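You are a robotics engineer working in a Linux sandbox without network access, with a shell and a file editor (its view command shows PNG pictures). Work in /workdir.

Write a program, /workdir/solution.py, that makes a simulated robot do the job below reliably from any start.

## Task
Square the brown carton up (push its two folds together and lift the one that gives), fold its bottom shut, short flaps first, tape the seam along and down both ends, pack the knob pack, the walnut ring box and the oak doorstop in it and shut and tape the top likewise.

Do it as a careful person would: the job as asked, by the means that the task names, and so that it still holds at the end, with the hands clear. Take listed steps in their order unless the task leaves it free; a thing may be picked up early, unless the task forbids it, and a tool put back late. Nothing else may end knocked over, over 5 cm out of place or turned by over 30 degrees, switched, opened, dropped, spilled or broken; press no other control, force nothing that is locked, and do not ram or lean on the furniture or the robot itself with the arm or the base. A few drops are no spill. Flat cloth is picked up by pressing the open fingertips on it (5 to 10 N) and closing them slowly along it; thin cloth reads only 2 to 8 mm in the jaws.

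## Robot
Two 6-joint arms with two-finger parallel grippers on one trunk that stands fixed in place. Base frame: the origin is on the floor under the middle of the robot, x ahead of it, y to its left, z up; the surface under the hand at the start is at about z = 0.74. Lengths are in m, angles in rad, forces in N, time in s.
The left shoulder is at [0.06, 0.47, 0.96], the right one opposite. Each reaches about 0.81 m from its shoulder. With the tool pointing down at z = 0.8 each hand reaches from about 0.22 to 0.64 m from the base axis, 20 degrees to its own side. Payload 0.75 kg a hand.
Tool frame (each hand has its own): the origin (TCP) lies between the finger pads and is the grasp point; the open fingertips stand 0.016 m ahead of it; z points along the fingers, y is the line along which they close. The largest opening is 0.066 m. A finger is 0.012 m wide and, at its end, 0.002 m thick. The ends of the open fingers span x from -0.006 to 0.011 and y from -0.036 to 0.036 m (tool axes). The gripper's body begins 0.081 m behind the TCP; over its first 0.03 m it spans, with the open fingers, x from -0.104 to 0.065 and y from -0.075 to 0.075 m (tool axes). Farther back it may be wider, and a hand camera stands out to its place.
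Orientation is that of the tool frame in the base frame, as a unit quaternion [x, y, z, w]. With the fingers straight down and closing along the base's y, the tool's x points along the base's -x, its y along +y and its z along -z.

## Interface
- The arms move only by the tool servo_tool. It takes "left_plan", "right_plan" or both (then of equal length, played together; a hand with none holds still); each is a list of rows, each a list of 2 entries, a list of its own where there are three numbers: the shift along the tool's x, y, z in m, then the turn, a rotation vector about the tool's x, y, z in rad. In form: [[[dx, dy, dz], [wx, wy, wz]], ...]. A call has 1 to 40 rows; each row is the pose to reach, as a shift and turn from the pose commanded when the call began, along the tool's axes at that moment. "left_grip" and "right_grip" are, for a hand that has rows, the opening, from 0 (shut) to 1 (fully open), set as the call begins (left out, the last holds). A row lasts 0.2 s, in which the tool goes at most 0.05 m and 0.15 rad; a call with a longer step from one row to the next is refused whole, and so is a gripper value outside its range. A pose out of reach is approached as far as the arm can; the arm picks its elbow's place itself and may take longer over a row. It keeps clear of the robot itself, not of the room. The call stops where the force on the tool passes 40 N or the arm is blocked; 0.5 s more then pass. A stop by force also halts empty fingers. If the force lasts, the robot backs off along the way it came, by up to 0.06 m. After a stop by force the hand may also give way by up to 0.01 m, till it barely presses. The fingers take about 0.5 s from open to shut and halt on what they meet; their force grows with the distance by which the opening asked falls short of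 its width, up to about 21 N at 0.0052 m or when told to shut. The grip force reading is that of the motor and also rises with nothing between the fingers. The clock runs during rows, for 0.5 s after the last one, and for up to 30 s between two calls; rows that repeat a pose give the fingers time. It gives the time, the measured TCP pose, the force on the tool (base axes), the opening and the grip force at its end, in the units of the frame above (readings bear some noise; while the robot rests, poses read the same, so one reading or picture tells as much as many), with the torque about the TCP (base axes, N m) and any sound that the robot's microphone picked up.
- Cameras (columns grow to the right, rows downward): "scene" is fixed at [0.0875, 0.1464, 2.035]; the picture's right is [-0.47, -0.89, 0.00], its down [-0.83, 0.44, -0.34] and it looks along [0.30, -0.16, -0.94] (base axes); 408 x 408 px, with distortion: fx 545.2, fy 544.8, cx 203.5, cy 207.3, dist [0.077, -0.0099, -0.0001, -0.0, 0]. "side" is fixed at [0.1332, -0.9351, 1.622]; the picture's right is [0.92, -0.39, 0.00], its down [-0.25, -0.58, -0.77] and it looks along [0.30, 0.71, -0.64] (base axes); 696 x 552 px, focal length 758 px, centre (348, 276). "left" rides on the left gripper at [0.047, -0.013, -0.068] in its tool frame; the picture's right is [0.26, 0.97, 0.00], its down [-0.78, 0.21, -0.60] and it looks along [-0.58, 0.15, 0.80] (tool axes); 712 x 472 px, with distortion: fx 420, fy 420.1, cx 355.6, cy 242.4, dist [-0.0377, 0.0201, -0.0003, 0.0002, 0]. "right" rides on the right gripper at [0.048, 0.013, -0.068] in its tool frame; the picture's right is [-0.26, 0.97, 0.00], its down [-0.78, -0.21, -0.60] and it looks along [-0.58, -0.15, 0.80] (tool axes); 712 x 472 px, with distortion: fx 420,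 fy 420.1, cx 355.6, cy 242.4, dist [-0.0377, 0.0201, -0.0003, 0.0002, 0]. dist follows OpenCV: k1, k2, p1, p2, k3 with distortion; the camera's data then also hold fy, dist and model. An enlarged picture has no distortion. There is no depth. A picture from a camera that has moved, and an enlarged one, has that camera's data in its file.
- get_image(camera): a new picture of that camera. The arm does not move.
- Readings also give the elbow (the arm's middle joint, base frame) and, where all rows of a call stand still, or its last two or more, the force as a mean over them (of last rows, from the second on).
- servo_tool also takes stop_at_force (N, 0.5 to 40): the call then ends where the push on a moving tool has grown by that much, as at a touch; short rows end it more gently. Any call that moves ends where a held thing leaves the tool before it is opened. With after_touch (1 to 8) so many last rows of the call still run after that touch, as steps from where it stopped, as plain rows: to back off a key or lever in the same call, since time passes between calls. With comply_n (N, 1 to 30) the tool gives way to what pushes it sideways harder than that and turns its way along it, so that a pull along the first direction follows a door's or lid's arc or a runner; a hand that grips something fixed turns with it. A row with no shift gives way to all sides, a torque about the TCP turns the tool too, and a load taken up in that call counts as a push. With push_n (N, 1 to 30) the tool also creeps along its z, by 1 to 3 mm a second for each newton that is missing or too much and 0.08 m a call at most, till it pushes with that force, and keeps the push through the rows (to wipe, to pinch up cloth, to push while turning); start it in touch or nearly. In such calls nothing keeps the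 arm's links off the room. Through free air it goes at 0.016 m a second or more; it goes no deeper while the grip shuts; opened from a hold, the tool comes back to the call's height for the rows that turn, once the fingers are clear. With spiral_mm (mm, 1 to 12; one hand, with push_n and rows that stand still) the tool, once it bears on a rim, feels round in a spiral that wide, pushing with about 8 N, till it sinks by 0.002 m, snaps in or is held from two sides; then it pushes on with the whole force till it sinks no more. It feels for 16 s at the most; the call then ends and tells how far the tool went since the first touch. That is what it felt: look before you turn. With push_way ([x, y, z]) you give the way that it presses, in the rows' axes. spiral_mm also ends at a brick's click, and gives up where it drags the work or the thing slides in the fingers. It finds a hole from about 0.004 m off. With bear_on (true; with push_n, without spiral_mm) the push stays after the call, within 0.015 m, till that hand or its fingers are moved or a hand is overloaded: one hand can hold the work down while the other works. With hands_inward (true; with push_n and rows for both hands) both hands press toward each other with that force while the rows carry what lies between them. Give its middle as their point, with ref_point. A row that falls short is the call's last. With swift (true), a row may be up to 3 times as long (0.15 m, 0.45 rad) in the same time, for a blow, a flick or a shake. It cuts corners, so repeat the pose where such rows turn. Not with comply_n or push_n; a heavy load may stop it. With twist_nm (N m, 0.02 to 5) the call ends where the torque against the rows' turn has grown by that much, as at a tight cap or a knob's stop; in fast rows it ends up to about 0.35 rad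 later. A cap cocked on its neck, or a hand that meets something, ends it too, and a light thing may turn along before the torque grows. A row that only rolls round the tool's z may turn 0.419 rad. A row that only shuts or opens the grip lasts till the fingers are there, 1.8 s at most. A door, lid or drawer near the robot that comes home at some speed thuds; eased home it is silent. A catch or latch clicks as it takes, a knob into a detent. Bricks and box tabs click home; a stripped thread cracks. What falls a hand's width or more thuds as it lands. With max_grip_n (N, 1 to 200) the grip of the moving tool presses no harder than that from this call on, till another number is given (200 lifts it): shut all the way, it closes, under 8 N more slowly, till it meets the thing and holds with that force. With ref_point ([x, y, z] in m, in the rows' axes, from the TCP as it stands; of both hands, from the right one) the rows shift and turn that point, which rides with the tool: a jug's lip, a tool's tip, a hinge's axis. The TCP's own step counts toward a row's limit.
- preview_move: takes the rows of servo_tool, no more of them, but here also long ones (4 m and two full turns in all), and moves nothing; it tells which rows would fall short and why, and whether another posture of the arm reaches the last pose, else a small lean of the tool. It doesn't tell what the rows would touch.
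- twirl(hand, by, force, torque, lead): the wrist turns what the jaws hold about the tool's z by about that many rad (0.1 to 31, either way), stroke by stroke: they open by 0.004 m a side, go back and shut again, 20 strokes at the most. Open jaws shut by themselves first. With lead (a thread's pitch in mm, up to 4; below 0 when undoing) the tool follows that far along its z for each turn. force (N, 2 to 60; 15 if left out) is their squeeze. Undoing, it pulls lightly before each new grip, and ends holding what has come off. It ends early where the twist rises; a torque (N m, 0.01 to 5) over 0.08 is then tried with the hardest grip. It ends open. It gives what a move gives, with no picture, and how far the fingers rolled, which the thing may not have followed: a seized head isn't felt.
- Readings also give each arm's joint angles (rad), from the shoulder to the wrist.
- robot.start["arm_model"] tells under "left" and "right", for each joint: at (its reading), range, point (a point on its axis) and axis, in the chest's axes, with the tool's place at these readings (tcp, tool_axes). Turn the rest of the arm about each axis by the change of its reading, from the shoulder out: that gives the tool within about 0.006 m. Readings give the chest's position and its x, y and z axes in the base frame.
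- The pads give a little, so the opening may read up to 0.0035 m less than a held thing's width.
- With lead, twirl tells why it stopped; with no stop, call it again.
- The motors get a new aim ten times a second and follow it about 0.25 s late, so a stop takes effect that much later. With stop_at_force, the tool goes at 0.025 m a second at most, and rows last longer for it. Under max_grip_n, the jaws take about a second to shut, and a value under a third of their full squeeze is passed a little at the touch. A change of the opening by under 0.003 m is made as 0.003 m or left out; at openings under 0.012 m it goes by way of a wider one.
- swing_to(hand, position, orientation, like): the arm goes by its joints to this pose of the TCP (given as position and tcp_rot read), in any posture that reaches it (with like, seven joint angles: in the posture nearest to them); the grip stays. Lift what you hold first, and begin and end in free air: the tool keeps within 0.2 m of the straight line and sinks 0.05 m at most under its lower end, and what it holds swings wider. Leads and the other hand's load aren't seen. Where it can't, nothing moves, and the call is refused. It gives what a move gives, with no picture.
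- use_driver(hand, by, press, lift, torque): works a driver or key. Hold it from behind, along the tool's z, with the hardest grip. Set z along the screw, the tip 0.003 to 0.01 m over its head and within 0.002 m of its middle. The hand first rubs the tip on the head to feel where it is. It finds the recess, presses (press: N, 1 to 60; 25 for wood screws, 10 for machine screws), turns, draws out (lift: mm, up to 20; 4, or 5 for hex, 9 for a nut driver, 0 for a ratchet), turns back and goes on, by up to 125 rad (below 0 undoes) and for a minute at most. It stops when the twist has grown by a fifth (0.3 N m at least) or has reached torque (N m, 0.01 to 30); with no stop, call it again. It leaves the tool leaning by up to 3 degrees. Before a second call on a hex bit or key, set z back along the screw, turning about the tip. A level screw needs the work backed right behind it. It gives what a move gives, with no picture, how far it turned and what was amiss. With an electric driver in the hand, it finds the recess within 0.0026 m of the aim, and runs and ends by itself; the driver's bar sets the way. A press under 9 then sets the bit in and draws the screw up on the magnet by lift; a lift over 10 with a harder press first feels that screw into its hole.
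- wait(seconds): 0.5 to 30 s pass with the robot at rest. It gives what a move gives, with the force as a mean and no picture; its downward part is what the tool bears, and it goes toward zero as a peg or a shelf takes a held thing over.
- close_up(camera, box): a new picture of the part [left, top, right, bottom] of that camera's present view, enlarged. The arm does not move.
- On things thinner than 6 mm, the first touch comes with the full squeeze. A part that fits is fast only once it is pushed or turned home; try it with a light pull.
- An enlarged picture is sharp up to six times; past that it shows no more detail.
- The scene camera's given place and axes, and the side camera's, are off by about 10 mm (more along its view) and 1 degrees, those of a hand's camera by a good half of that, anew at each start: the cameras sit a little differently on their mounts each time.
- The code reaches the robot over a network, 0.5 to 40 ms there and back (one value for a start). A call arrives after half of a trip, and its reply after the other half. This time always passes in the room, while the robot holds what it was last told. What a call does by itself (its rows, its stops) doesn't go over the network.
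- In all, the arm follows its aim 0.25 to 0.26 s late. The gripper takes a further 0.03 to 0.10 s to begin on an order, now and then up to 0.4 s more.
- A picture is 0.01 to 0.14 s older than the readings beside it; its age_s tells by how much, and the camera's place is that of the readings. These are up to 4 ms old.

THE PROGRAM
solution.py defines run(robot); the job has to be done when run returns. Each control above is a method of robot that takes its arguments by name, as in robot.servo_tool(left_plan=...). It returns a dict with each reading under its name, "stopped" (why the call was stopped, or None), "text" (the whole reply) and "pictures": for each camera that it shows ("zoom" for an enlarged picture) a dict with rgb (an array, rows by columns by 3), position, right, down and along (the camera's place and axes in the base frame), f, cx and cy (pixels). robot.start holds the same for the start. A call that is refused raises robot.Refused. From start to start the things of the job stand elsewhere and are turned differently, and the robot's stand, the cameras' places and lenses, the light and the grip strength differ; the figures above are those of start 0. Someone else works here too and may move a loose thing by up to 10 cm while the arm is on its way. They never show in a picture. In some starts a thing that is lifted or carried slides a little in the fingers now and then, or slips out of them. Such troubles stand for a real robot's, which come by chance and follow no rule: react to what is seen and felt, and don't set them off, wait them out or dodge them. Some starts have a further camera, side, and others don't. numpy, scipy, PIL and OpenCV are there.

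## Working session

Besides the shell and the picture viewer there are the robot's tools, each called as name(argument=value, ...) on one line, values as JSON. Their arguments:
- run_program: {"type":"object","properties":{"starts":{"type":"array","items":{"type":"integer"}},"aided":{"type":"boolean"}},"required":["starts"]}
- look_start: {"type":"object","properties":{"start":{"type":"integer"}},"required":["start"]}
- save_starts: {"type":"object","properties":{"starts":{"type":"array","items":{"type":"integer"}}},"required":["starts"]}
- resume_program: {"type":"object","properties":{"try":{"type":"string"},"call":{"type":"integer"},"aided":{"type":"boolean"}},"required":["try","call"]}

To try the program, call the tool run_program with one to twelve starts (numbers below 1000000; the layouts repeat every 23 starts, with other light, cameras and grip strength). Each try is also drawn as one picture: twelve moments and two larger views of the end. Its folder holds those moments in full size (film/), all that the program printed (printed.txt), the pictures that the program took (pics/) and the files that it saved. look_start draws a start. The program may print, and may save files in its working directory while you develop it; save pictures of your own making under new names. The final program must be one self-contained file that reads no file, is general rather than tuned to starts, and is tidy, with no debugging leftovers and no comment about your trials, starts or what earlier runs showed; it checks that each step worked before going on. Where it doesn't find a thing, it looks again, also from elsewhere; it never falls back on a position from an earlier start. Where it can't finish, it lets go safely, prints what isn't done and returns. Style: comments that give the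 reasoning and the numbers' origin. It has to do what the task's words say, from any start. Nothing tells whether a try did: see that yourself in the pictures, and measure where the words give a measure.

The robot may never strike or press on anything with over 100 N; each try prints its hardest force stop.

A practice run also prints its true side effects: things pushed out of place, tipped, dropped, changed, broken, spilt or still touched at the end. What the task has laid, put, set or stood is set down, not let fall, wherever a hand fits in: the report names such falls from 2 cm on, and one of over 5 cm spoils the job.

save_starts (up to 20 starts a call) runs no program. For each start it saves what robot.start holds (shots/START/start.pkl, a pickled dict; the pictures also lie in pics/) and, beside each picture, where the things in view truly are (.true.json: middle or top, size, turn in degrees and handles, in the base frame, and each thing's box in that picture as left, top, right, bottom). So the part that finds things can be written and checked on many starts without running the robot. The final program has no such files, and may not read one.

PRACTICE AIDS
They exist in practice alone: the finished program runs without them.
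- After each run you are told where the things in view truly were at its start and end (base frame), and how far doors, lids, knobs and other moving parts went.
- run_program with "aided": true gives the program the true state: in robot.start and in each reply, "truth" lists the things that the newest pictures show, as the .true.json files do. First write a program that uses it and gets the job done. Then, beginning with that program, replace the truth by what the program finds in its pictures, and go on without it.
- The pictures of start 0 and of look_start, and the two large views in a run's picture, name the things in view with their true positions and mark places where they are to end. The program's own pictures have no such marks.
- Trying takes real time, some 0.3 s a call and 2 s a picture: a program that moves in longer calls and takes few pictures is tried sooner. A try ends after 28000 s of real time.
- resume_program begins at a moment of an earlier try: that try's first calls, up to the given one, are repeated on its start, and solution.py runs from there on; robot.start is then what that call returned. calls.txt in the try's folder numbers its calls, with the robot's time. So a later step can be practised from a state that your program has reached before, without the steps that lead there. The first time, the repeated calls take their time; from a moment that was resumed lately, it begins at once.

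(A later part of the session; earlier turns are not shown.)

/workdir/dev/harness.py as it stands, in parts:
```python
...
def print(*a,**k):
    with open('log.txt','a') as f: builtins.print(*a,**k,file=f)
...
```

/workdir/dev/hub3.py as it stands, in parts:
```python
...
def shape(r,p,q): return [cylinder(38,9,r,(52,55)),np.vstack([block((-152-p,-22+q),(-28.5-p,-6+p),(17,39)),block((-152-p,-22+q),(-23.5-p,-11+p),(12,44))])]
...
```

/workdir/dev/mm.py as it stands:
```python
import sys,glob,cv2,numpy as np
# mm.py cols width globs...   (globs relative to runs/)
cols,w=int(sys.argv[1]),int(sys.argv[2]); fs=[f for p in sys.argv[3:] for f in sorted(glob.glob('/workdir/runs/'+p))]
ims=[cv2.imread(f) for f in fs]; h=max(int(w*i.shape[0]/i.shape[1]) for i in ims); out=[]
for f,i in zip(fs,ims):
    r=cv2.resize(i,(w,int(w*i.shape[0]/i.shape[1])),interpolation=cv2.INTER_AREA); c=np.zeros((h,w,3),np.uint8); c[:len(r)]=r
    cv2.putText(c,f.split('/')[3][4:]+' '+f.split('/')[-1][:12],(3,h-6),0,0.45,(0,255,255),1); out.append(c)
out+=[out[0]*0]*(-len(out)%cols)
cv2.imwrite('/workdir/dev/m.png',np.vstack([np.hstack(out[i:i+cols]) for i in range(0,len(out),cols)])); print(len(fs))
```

View /workdir/dev/m.png

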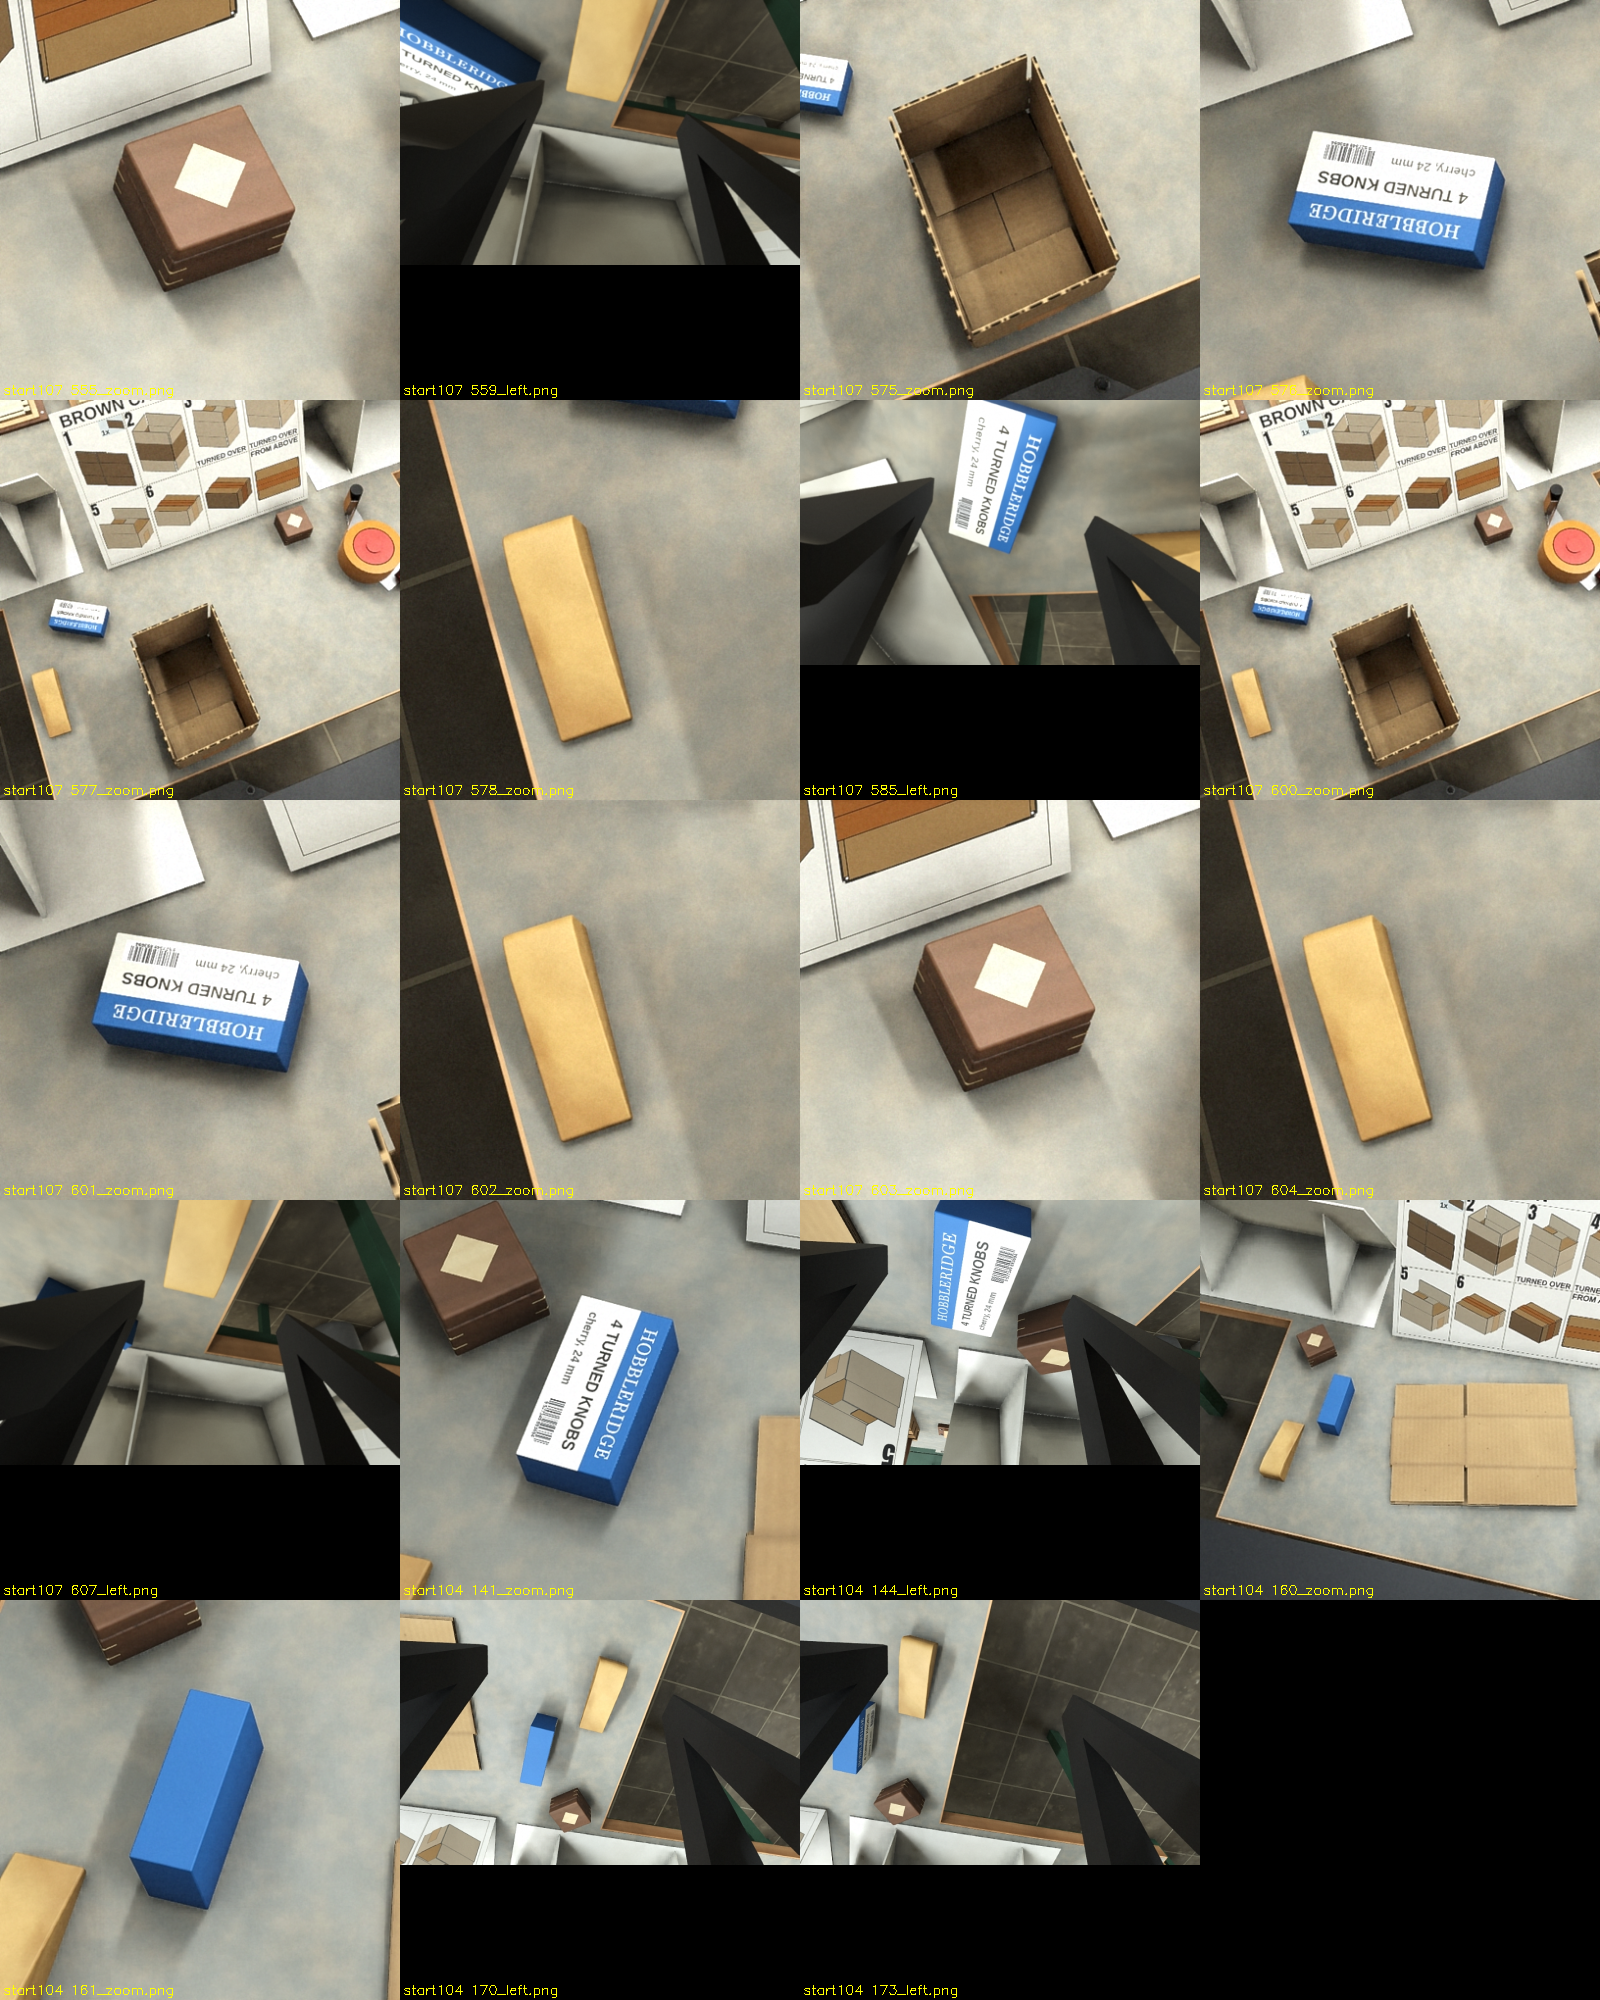

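```bash
cd /workdir; cp solution.py dev/solution_keep.py; cat > solution.py <<'EOF'
import numpy as np, cv2
from scipy.spatial.transform import Rotation
def run(robot):
    def look(tag, r):
        R=Rotation.from_quat(r['left_tcp_rot']).as_matrix()
        print(tag, np.round(r['left_position'],4), 'z', R[:,2].round(2), 'y', R[:,1].round(2), 'w', r['left_grip_width'], 'F', r['left_wrist_force'], r['left_grasp_force'], r.get('stopped'))
        p=robot.get_image(camera='left'); cv2.imwrite(f'p_{tag}_0.jpg', p['pictures']['left']['rgb'][...,::-1])
        for t in p.get('truth',[]):
            if t['name'] in ('knob pack','oak doorstop'): print('   ',t['name'],t.get('centre'),t.get('yaw'),t.get('tilt'))
        for i,cam in enumerate(('scene','side')):
            try:
                v=robot.get_image(camera=cam)['pictures'][cam]
            except Exception as e: continue
            d=np.array(r['left_position'])-v['position']; z=d@v['along']; u,w=v['cx']+v['f']*(d@v['right'])/z, v['cy']+v['f']*(d@v['down'])/z
            H,W=v['rgb'].shape[:2]; h=45 if cam=='scene' else 55; u=np.clip(u,h,W-h); w=np.clip(w,h,H-h)
            cv2.imwrite(f'p_{tag}_{i+1}.jpg', robot.close_up(camera=cam, box=[int(u-h),int(w-h),int(u+h),int(w+h)])['pictures']['zoom']['rgb'][...,::-1])
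    r=robot.wait(seconds=0.5); look('a', r)
    r=robot.servo_tool(left_plan=[[[0,0,0],[0,0,0]]]*4, left_grip=0.0); look('b', r)
    R=Rotation.from_quat(r['left_tcp_rot']).as_matrix()
    r=robot.servo_tool(left_plan=[[(R.T@[0,0,0.0125*k]).tolist(),[0,0,0]] for k in (1,2,2)]); look('c', r)
EOF
```

```text
(no output)
```

resume_program(try="109_start104", call=126, aided=true)

```text
start 104: the program ran to its end; ended at 266 s after 18 calls; force stops 0; side effects: parcel knobs is still touched; picture: runs/110_start104/film.png
truly, at the start (base frame, m): brown carton middle [0.415, -0.146, 0.742], turned -78.0 degrees; knob pack middle [0.491, 0.047, 0.756], turned 176.0 degrees; brown carton inside top [0.373, -0.155, 0.808], turned -78.0 degrees; walnut ring box middle [0.545, 0.129, 0.759], turned -49.0 degrees; oak doorstop middle [0.336, 0.127, 0.757], turned 179.0 degrees; brown carton front bottom flap middle [0.335, -0.163, 0.742], turned to 0.0 degrees (shut 90.0, open 0.0); brown carton left bottom flap middle [0.333, -0.133, 0.748], turned to 0.0 degrees (shut 90.0, open 0.0); brown carton back bottom flap middle [0.362, -0.29, 0.75], turned to 0.0 degrees (shut 90.0, open 0.0); brown carton back wall middle [0.442, -0.273, 0.75], turned to 178.0 degrees (shut 90.0, open 0.0); brown carton left wall middle [0.408, -0.117, 0.748], turned to 2.0 degrees (shut 90.0, open 0.0); brown carton left top flap middle [0.484, -0.1, 0.748], turned to 0.0 degrees (shut 90.0, open 0.0); brown carton front top flap middle [0.494, -0.129, 0.742], turned to 0.0 degrees (shut 90.0, open 0.0); brown carton back top flap middle [0.521, -0.256, 0.75], turned to 0.0 degrees (shut 90.0, open 0.0); red tape gun middle [0.421, -0.497, 0.769], turned 10.0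 degrees; carton leaflet middle [0.711, -0.205, 0.873], turned -88.0 degrees
truly, at the end (base frame, m): brown carton middle [0.415, -0.146, 0.742], turned -78.0 degrees; knob pack middle [0.433, 0.039, 0.77], turned 173.0 degrees; brown carton inside top [0.373, -0.155, 0.808], turned -78.0 degrees; walnut ring box middle [0.545, 0.129, 0.759], turned -49.0 degrees; oak doorstop middle [0.336, 0.127, 0.757], turned 179.0 degrees; brown carton left top flap middle [0.484, -0.1, 0.748], turned to 0.0 degrees (shut 90.0, open 0.0); brown carton left wall middle [0.408, -0.117, 0.748], turned to 2.0 degrees (shut 90.0, open 0.0); brown carton front top flap middle [0.494, -0.129, 0.742], turned to 0.0 degrees (shut 90.0, open 0.0); brown carton left bottom flap middle [0.333, -0.133, 0.748], turned to 0.0 degrees (shut 90.0, open 0.0); brown carton front bottom flap middle [0.335, -0.163, 0.742], turned to 0.0 degrees (shut 90.0, open 0.0); drawer leaflet middle [0.711, 0.25, 0.873], turned 90.0 degrees; brown carton back top flap middle [0.521, -0.256, 0.75], turned to 0.0 degrees (shut 90.0, open 0.0); brown carton back wall middle [0.442, -0.273, 0.75], turned to 178.0 degrees (shut 90.0, open 0.0); carton leaflet middle [0.711, -0.205, 0.873], turned -88.0 degrees; brown carton back bottom flap middle [0.362, -0.29, 0.75], turned to 0.0 degrees (shut 90.0, open 0.0); red tape gun middle [0.421, -0.497, 0.769], turned 10.0 degrees
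truly, parts that move: brown carton front bottom flap turns from 90 (shut) to 0 (open) degrees: 0 at the start, 0 to 0 on the way, 0 at the end; brown carton left bottom flap turns from 90 (shut) to 0 (open) degrees: 0 at the start, 0 to 0 on the way, 0 at the end; brown carton back bottom flap turns from 90 (shut) to 0 (open) degrees: 0 at the start, 0 to 0 on the way, 0 at the end; brown carton back wall turns from 90 (shut) to 0 (open) degrees: 178 at the start, 178 to 178 on the way, 178 at the end; brown carton left wall turns from 90 (shut) to 0 (open) degrees: 2 at the start, 2 to 2 on the way, 2 at the end; brown carton left top flap turns from 90 (shut) to 0 (open) degrees: 0 at the start, 0 to 0 on the way, 0 at the end; brown carton front top flap turns from 90 (shut) to 0 (open) degrees: 0 at the start, 0 to 0 on the way, 0 at the end; brown carton back top flap turns from 90 (shut) to 0 (open) degrees: 0 at the start, 0 to 0 on the way, 0 at the end
a [0.4823 0.0435 0.7858] z [ 0.41 -0.08 -0.91] y [ 0.12  0.99 -0.03] w 0.066 F [4.1, -6.4, 24.5] 0.0 None
    knob pack [0.442, 0.022, 0.756] 176.0 0
    oak doorstop [0.336, 0.127, 0.757] 179.0 0
b [0.4813 0.0454 0.7873] z [ 0.41 -0.08 -0.91] y [ 0.13  0.99 -0.03] w 0.0152 F [0.9, -1.2, 27.7] 33.0 None
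    knob pack [0.44, 0.032, 0.756] 174.0 0
    oak doorstop [0.336, 0.127, 0.757] 179.0 0
c [0.47   0.0645 0.7684] z [ 0.35 -0.   -0.94] y [0.11 0.99 0.04] w 0.0 F [0.3, -0.4, 1.3] 24.7 None
    knob pack [0.433, 0.039, 0.77] 173.0 60
    oak doorstop [0.336, 0.127, 0.757] 179.0 0
```

```bash
cd /workdir; python3 dev/mm.py 3 520 '109_start104/pics/14[14]*.png' '110_start104/p_*.jpg'
```

```text
11
```

View /workdir/dev/m.png

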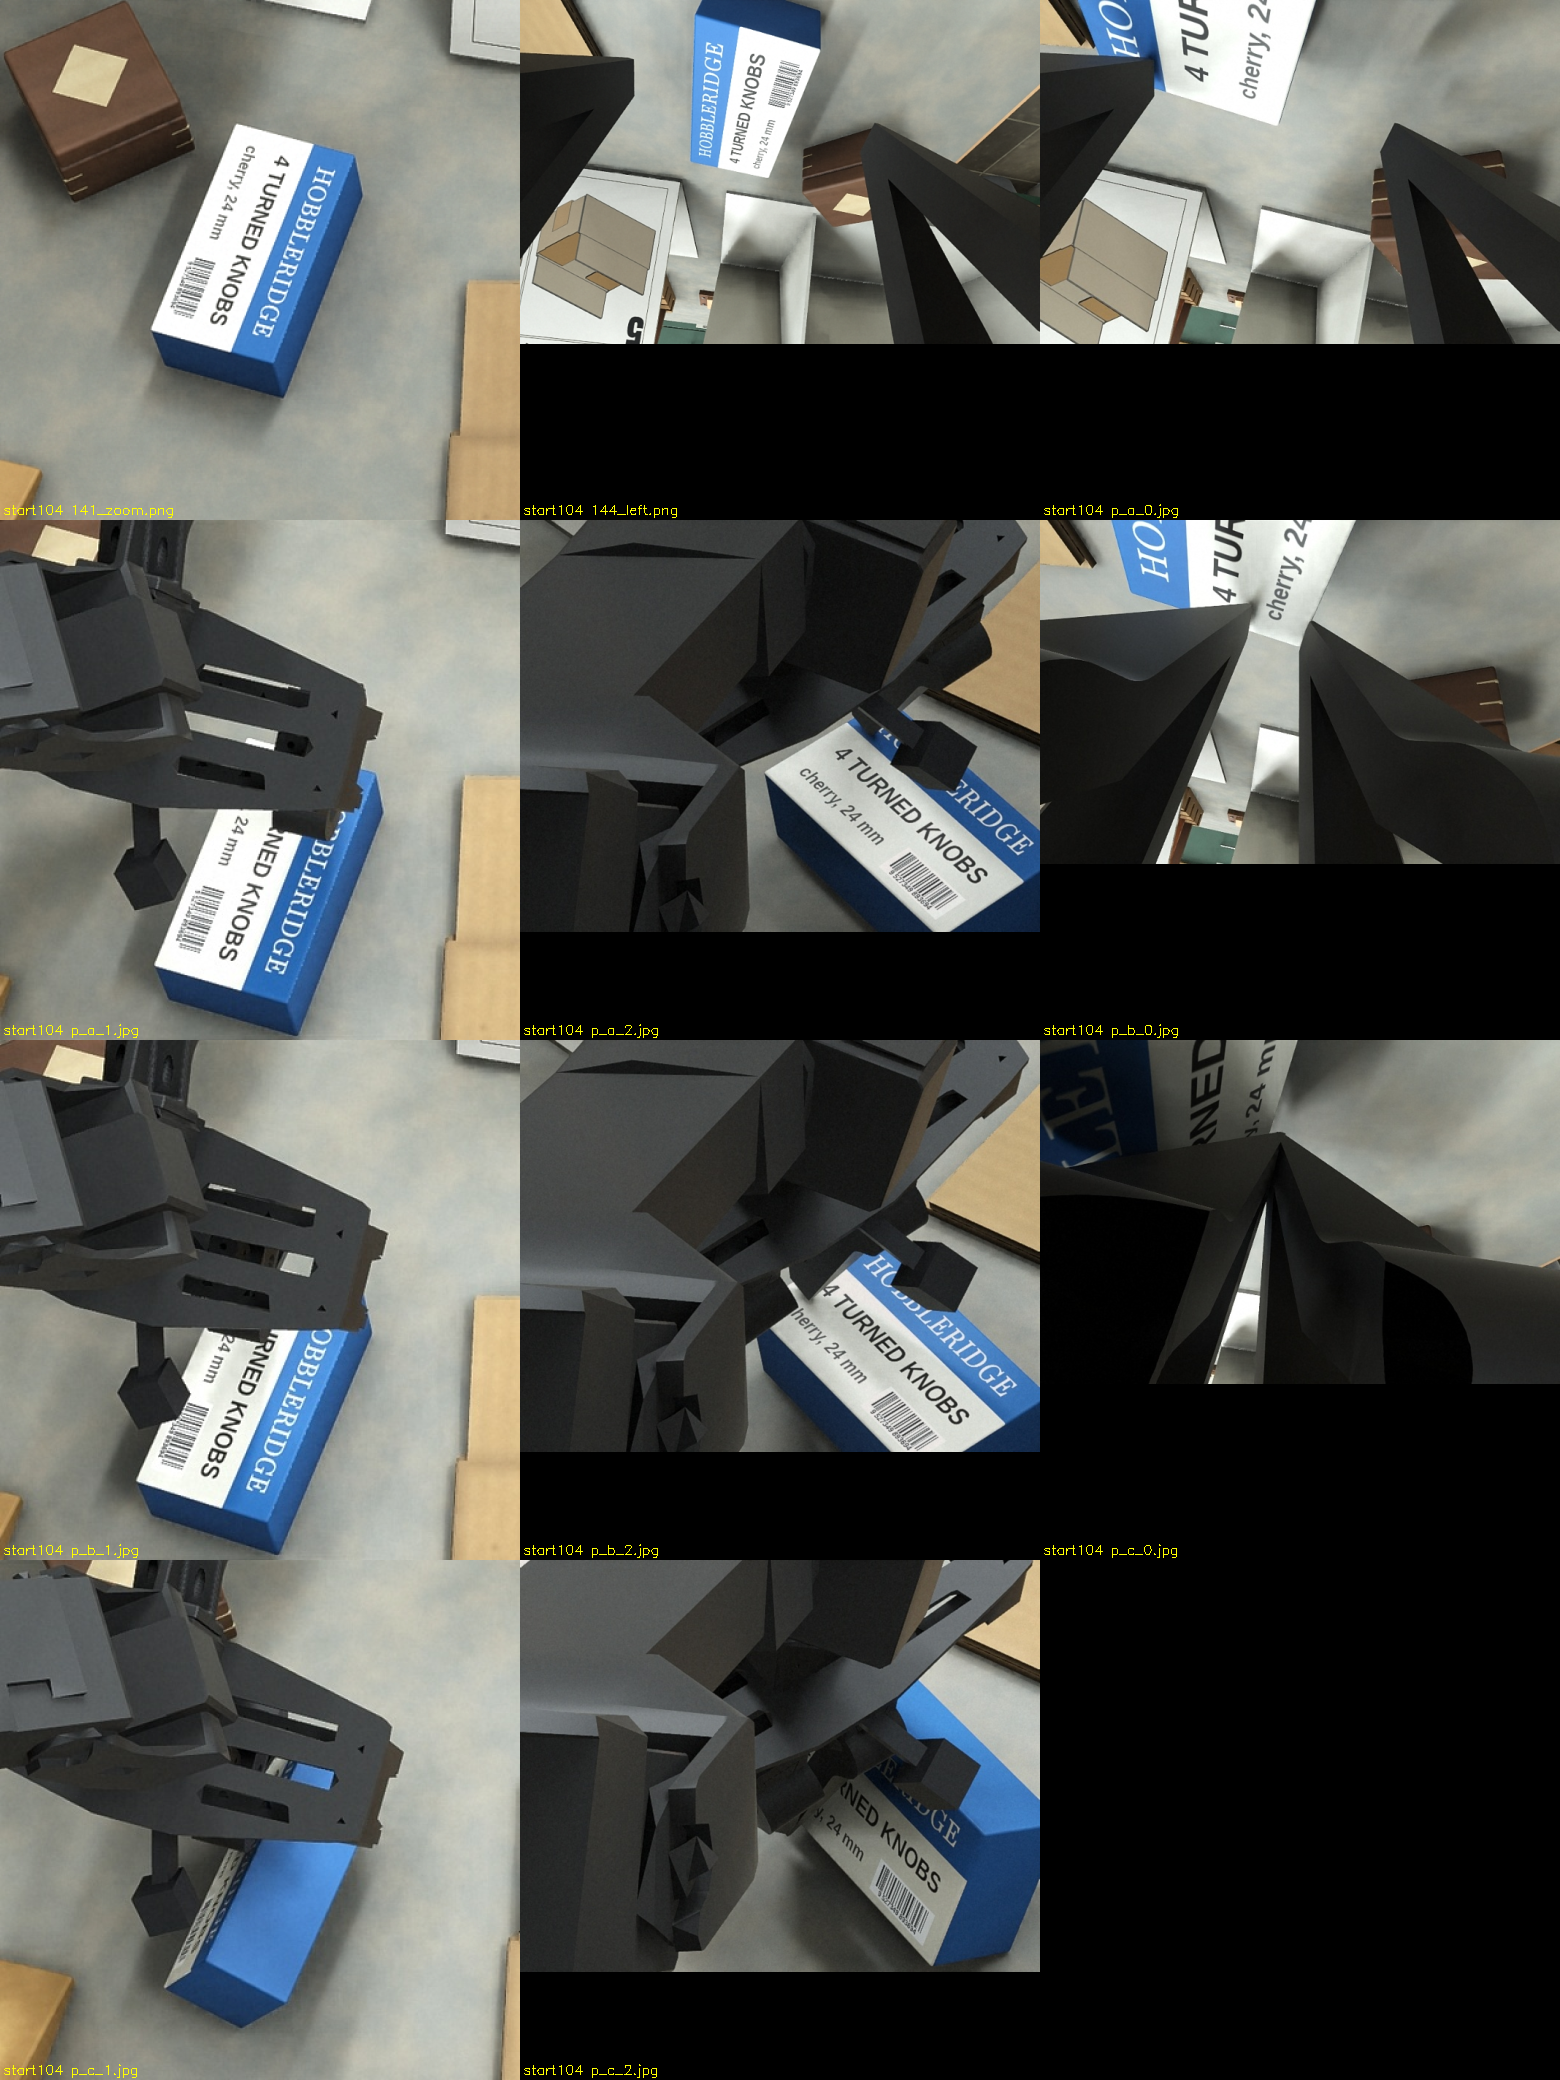

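```bash
cd /workdir; sed -n 505,521p runs/109_start107/calls.txt | tr '\n' ';'; python3 dev/mm.py 3 520 '109_start107/pics/55[349]*.png' '109_start107/pics/57[78]*.png'  '109_start107/pics/60[7]*.png' '109_start107/pics/61[57]*.png' '109_start107/pics/585*.png'; cat runs/109_start107/pics/585_left.json; cat runs/109_start107/pics/559_left.json;  cat runs/109_start107/pics/607_left.json
```

```text
505 912.6 s close_up;506 912.7 s close_up;507 919.6 s servo_tool;508 921.5 s swing_to;509 927.4 s servo_tool;510 927.4 s get_image;511 929.0 s servo_tool;512 929.9 s servo_tool;513 931.2 s servo_tool;514 932.1 s servo_tool;515 933.0 s servo_tool;516 933.9 s servo_tool;517 934.8 s servo_tool;518 936.5 s servo_tool;519 938.5 s servo_tool;520 940.0 s wait;521 943.1 s servo_tool;9
{"position": [0.5232, 0.09, 0.9153], "right": [-0.9606, 0.2196, -0.1704], "down": [0.1129, 0.8686, 0.4824], "along": [0.2539, 0.4443, -0.8591], "f": 420.0, "cx": 355.6, "cy": 242.4, "fy": 420.1, "dist": [-0.0377, 0.0201, -0.0003, 0.0002, 0], "model": "radial", "age_s": 0.094}{"position": [0.4412, 0.2233, 0.8852], "right": [-0.2702, 0.9561, -0.114], "down": [0.5277, 0.2461, 0.8129], "along": [0.8053, 0.1595, -0.5711], "f": 420.0, "cx": 355.6, "cy": 242.4, "fy": 420.1, "dist": [-0.0377, 0.0201, -0.0003, 0.0002, 0], "model": "radial", "age_s": 0.107}{"position": [0.3717, 0.2129, 0.8877], "right": [-0.2874, 0.9529, -0.0963], "down": [0.5224, 0.2402, 0.8181], "along": [0.8028, 0.1848, -0.5669], "f": 420.0, "cx": 355.6, "cy": 242.4, "fy": 420.1, "dist": [-0.0377, 0.0201, -0.0003, 0.0002, 0], "model": "radial", "age_s": 0.092}
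```

View /workdir/dev/m.png

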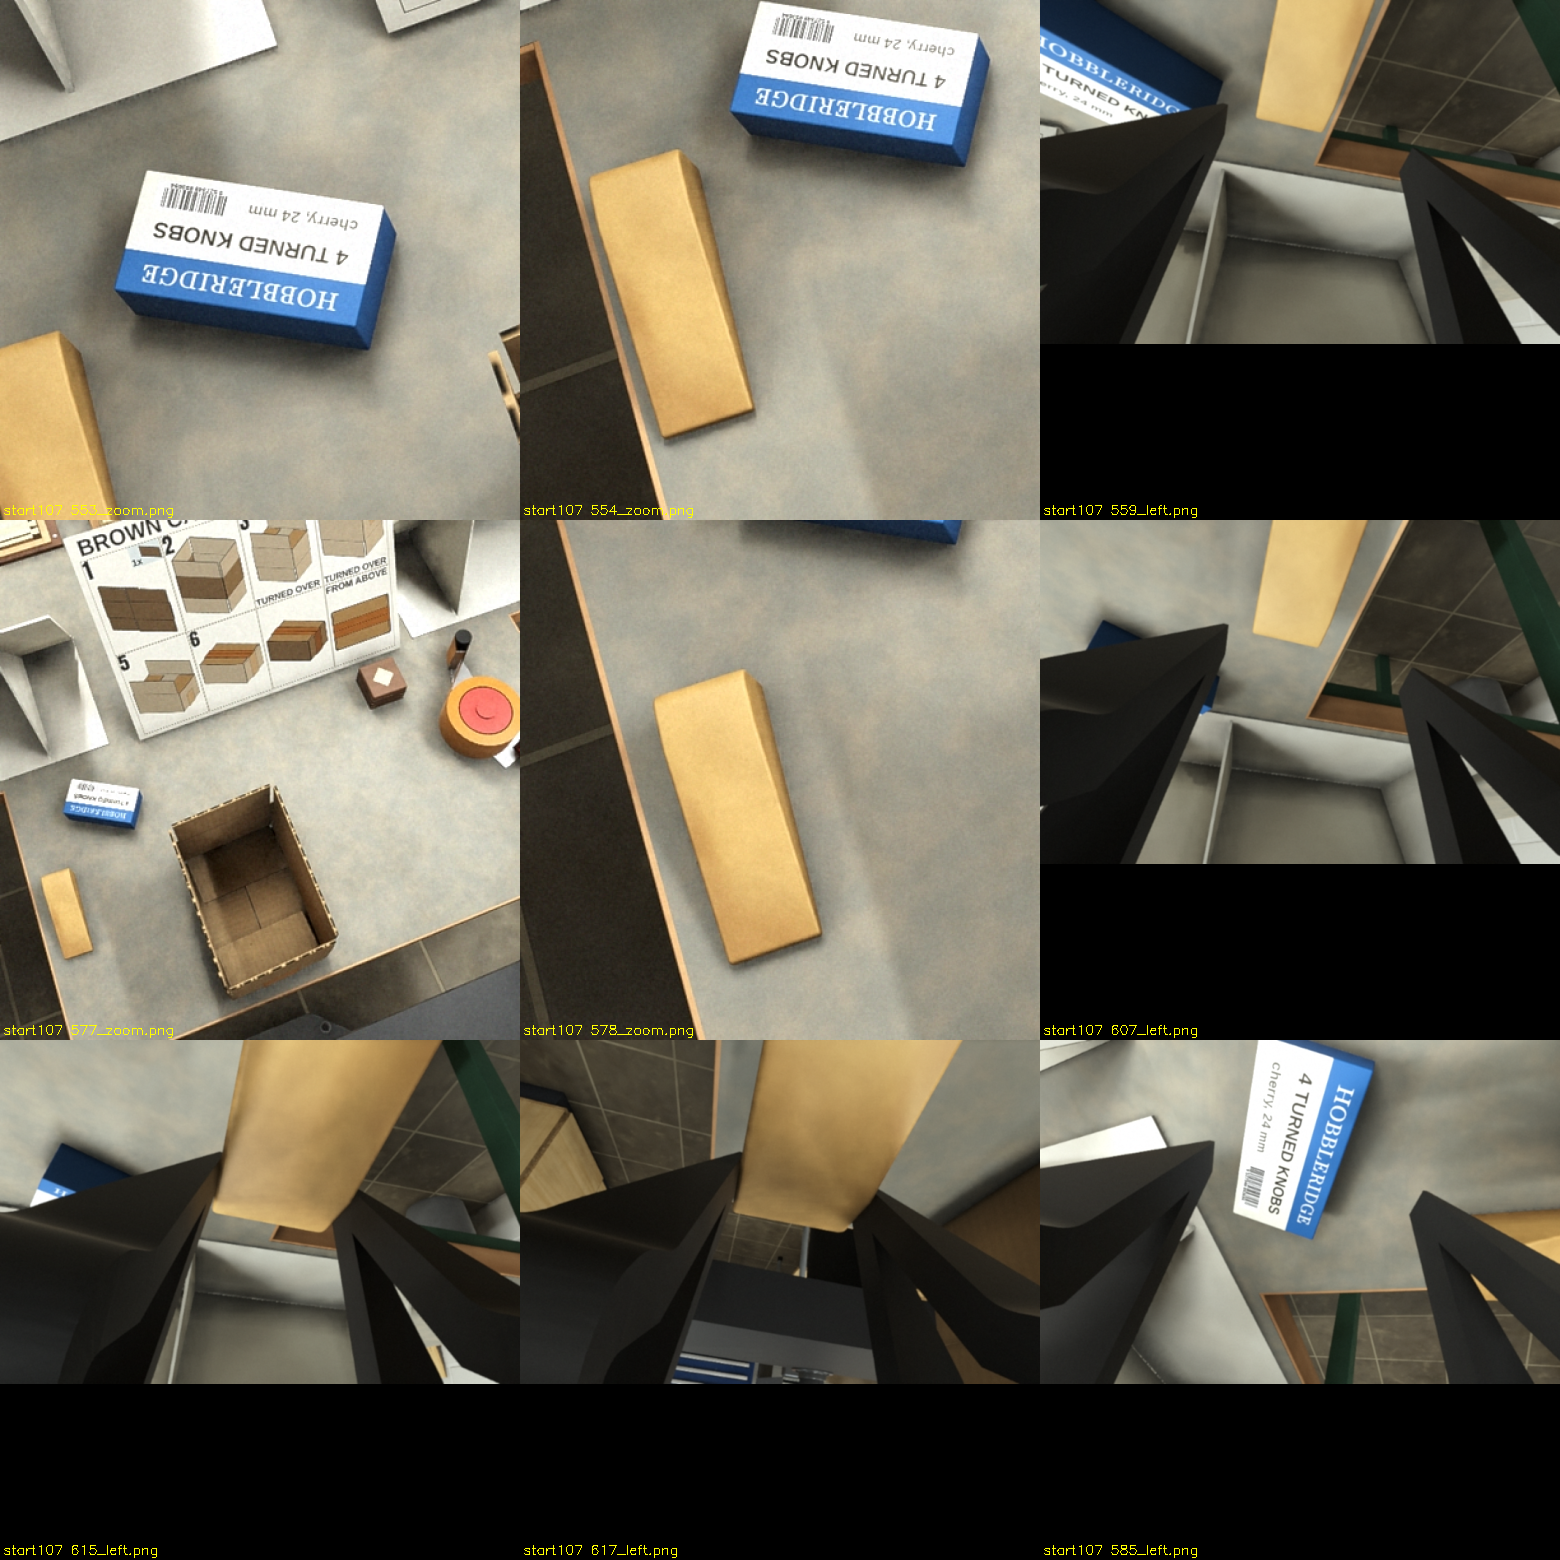

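```bash
cd /workdir; python3 dev/mm.py 4 390 '109_start104/pics/17[5-7]*.png' '109_start104/pics/1[89]*.png' '109_start104/pics/20[2-7]*.png' '109_start104/pics/21[35]*.png'; ls -d runs/10[0-8]_* | tr '\n' ' '; echo; cat runs/{9[5-9],10[0-8]}_*/log.txt 2>/dev/null | grep "hold seat" | awk '{for(i=1;i<=NF;i++) if($i ~ /^[01]\.[0-9][0-9]$/) print $i}' | sort -n | uniq -c | head -30 | tr '\n' ';'
```

```text
12
runs/100_start28 runs/100_start32 runs/100_start38 runs/100_start42 runs/100_start43 runs/100_start45 runs/100_start48 runs/100_start49 runs/100_start50 runs/100_start51 runs/100_start52 runs/100_start53 runs/101_start45 runs/101_start52 runs/101_start54 runs/101_start55 runs/101_start56 runs/101_start57 runs/101_start58 runs/101_start59 runs/101_start60 runs/101_start61 runs/101_start62 runs/101_start63 runs/102_start45 runs/102_start52 runs/102_start54 runs/102_start56 runs/102_start57 runs/102_start58 runs/102_start59 runs/102_start60 runs/103_start45 runs/103_start52 runs/103_start54 runs/103_start56 runs/103_start57 runs/103_start58 runs/104_start45 runs/104_start49 runs/104_start54 runs/104_start56 runs/104_start57 runs/104_start58 runs/105_start64 runs/105_start65 runs/105_start66 runs/105_start67 runs/105_start68 runs/105_start69 runs/105_start70 runs/105_start71 runs/105_start72 runs/105_start73 runs/105_start74 runs/105_start75 runs/106_start64 runs/106_start69 runs/106_start71 runs/106_start72 runs/106_start73 runs/106_start74 runs/107_start64 runs/107_start69 runs/107_start71 runs/107_start72 runs/108_start72 
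      1 0.20;      2 0.23;      1 0.25;      2 0.26;      1 0.27;      2 0.29;      5 0.30;      1 0.32;      1 0.34;      2 0.35;      2 0.37;      1 0.38;      2 0.39;      1 0.40;      1 0.41;      1 0.42;      1 0.43;      1 0.44;      3 0.45;      1 0.46;      1 0.47;      1 0.48;      5 0.49;      2 0.50;      1 0.51;      3 0.52;      4 0.53;      6 0.54;      7 0.55;      5 0.56;
```

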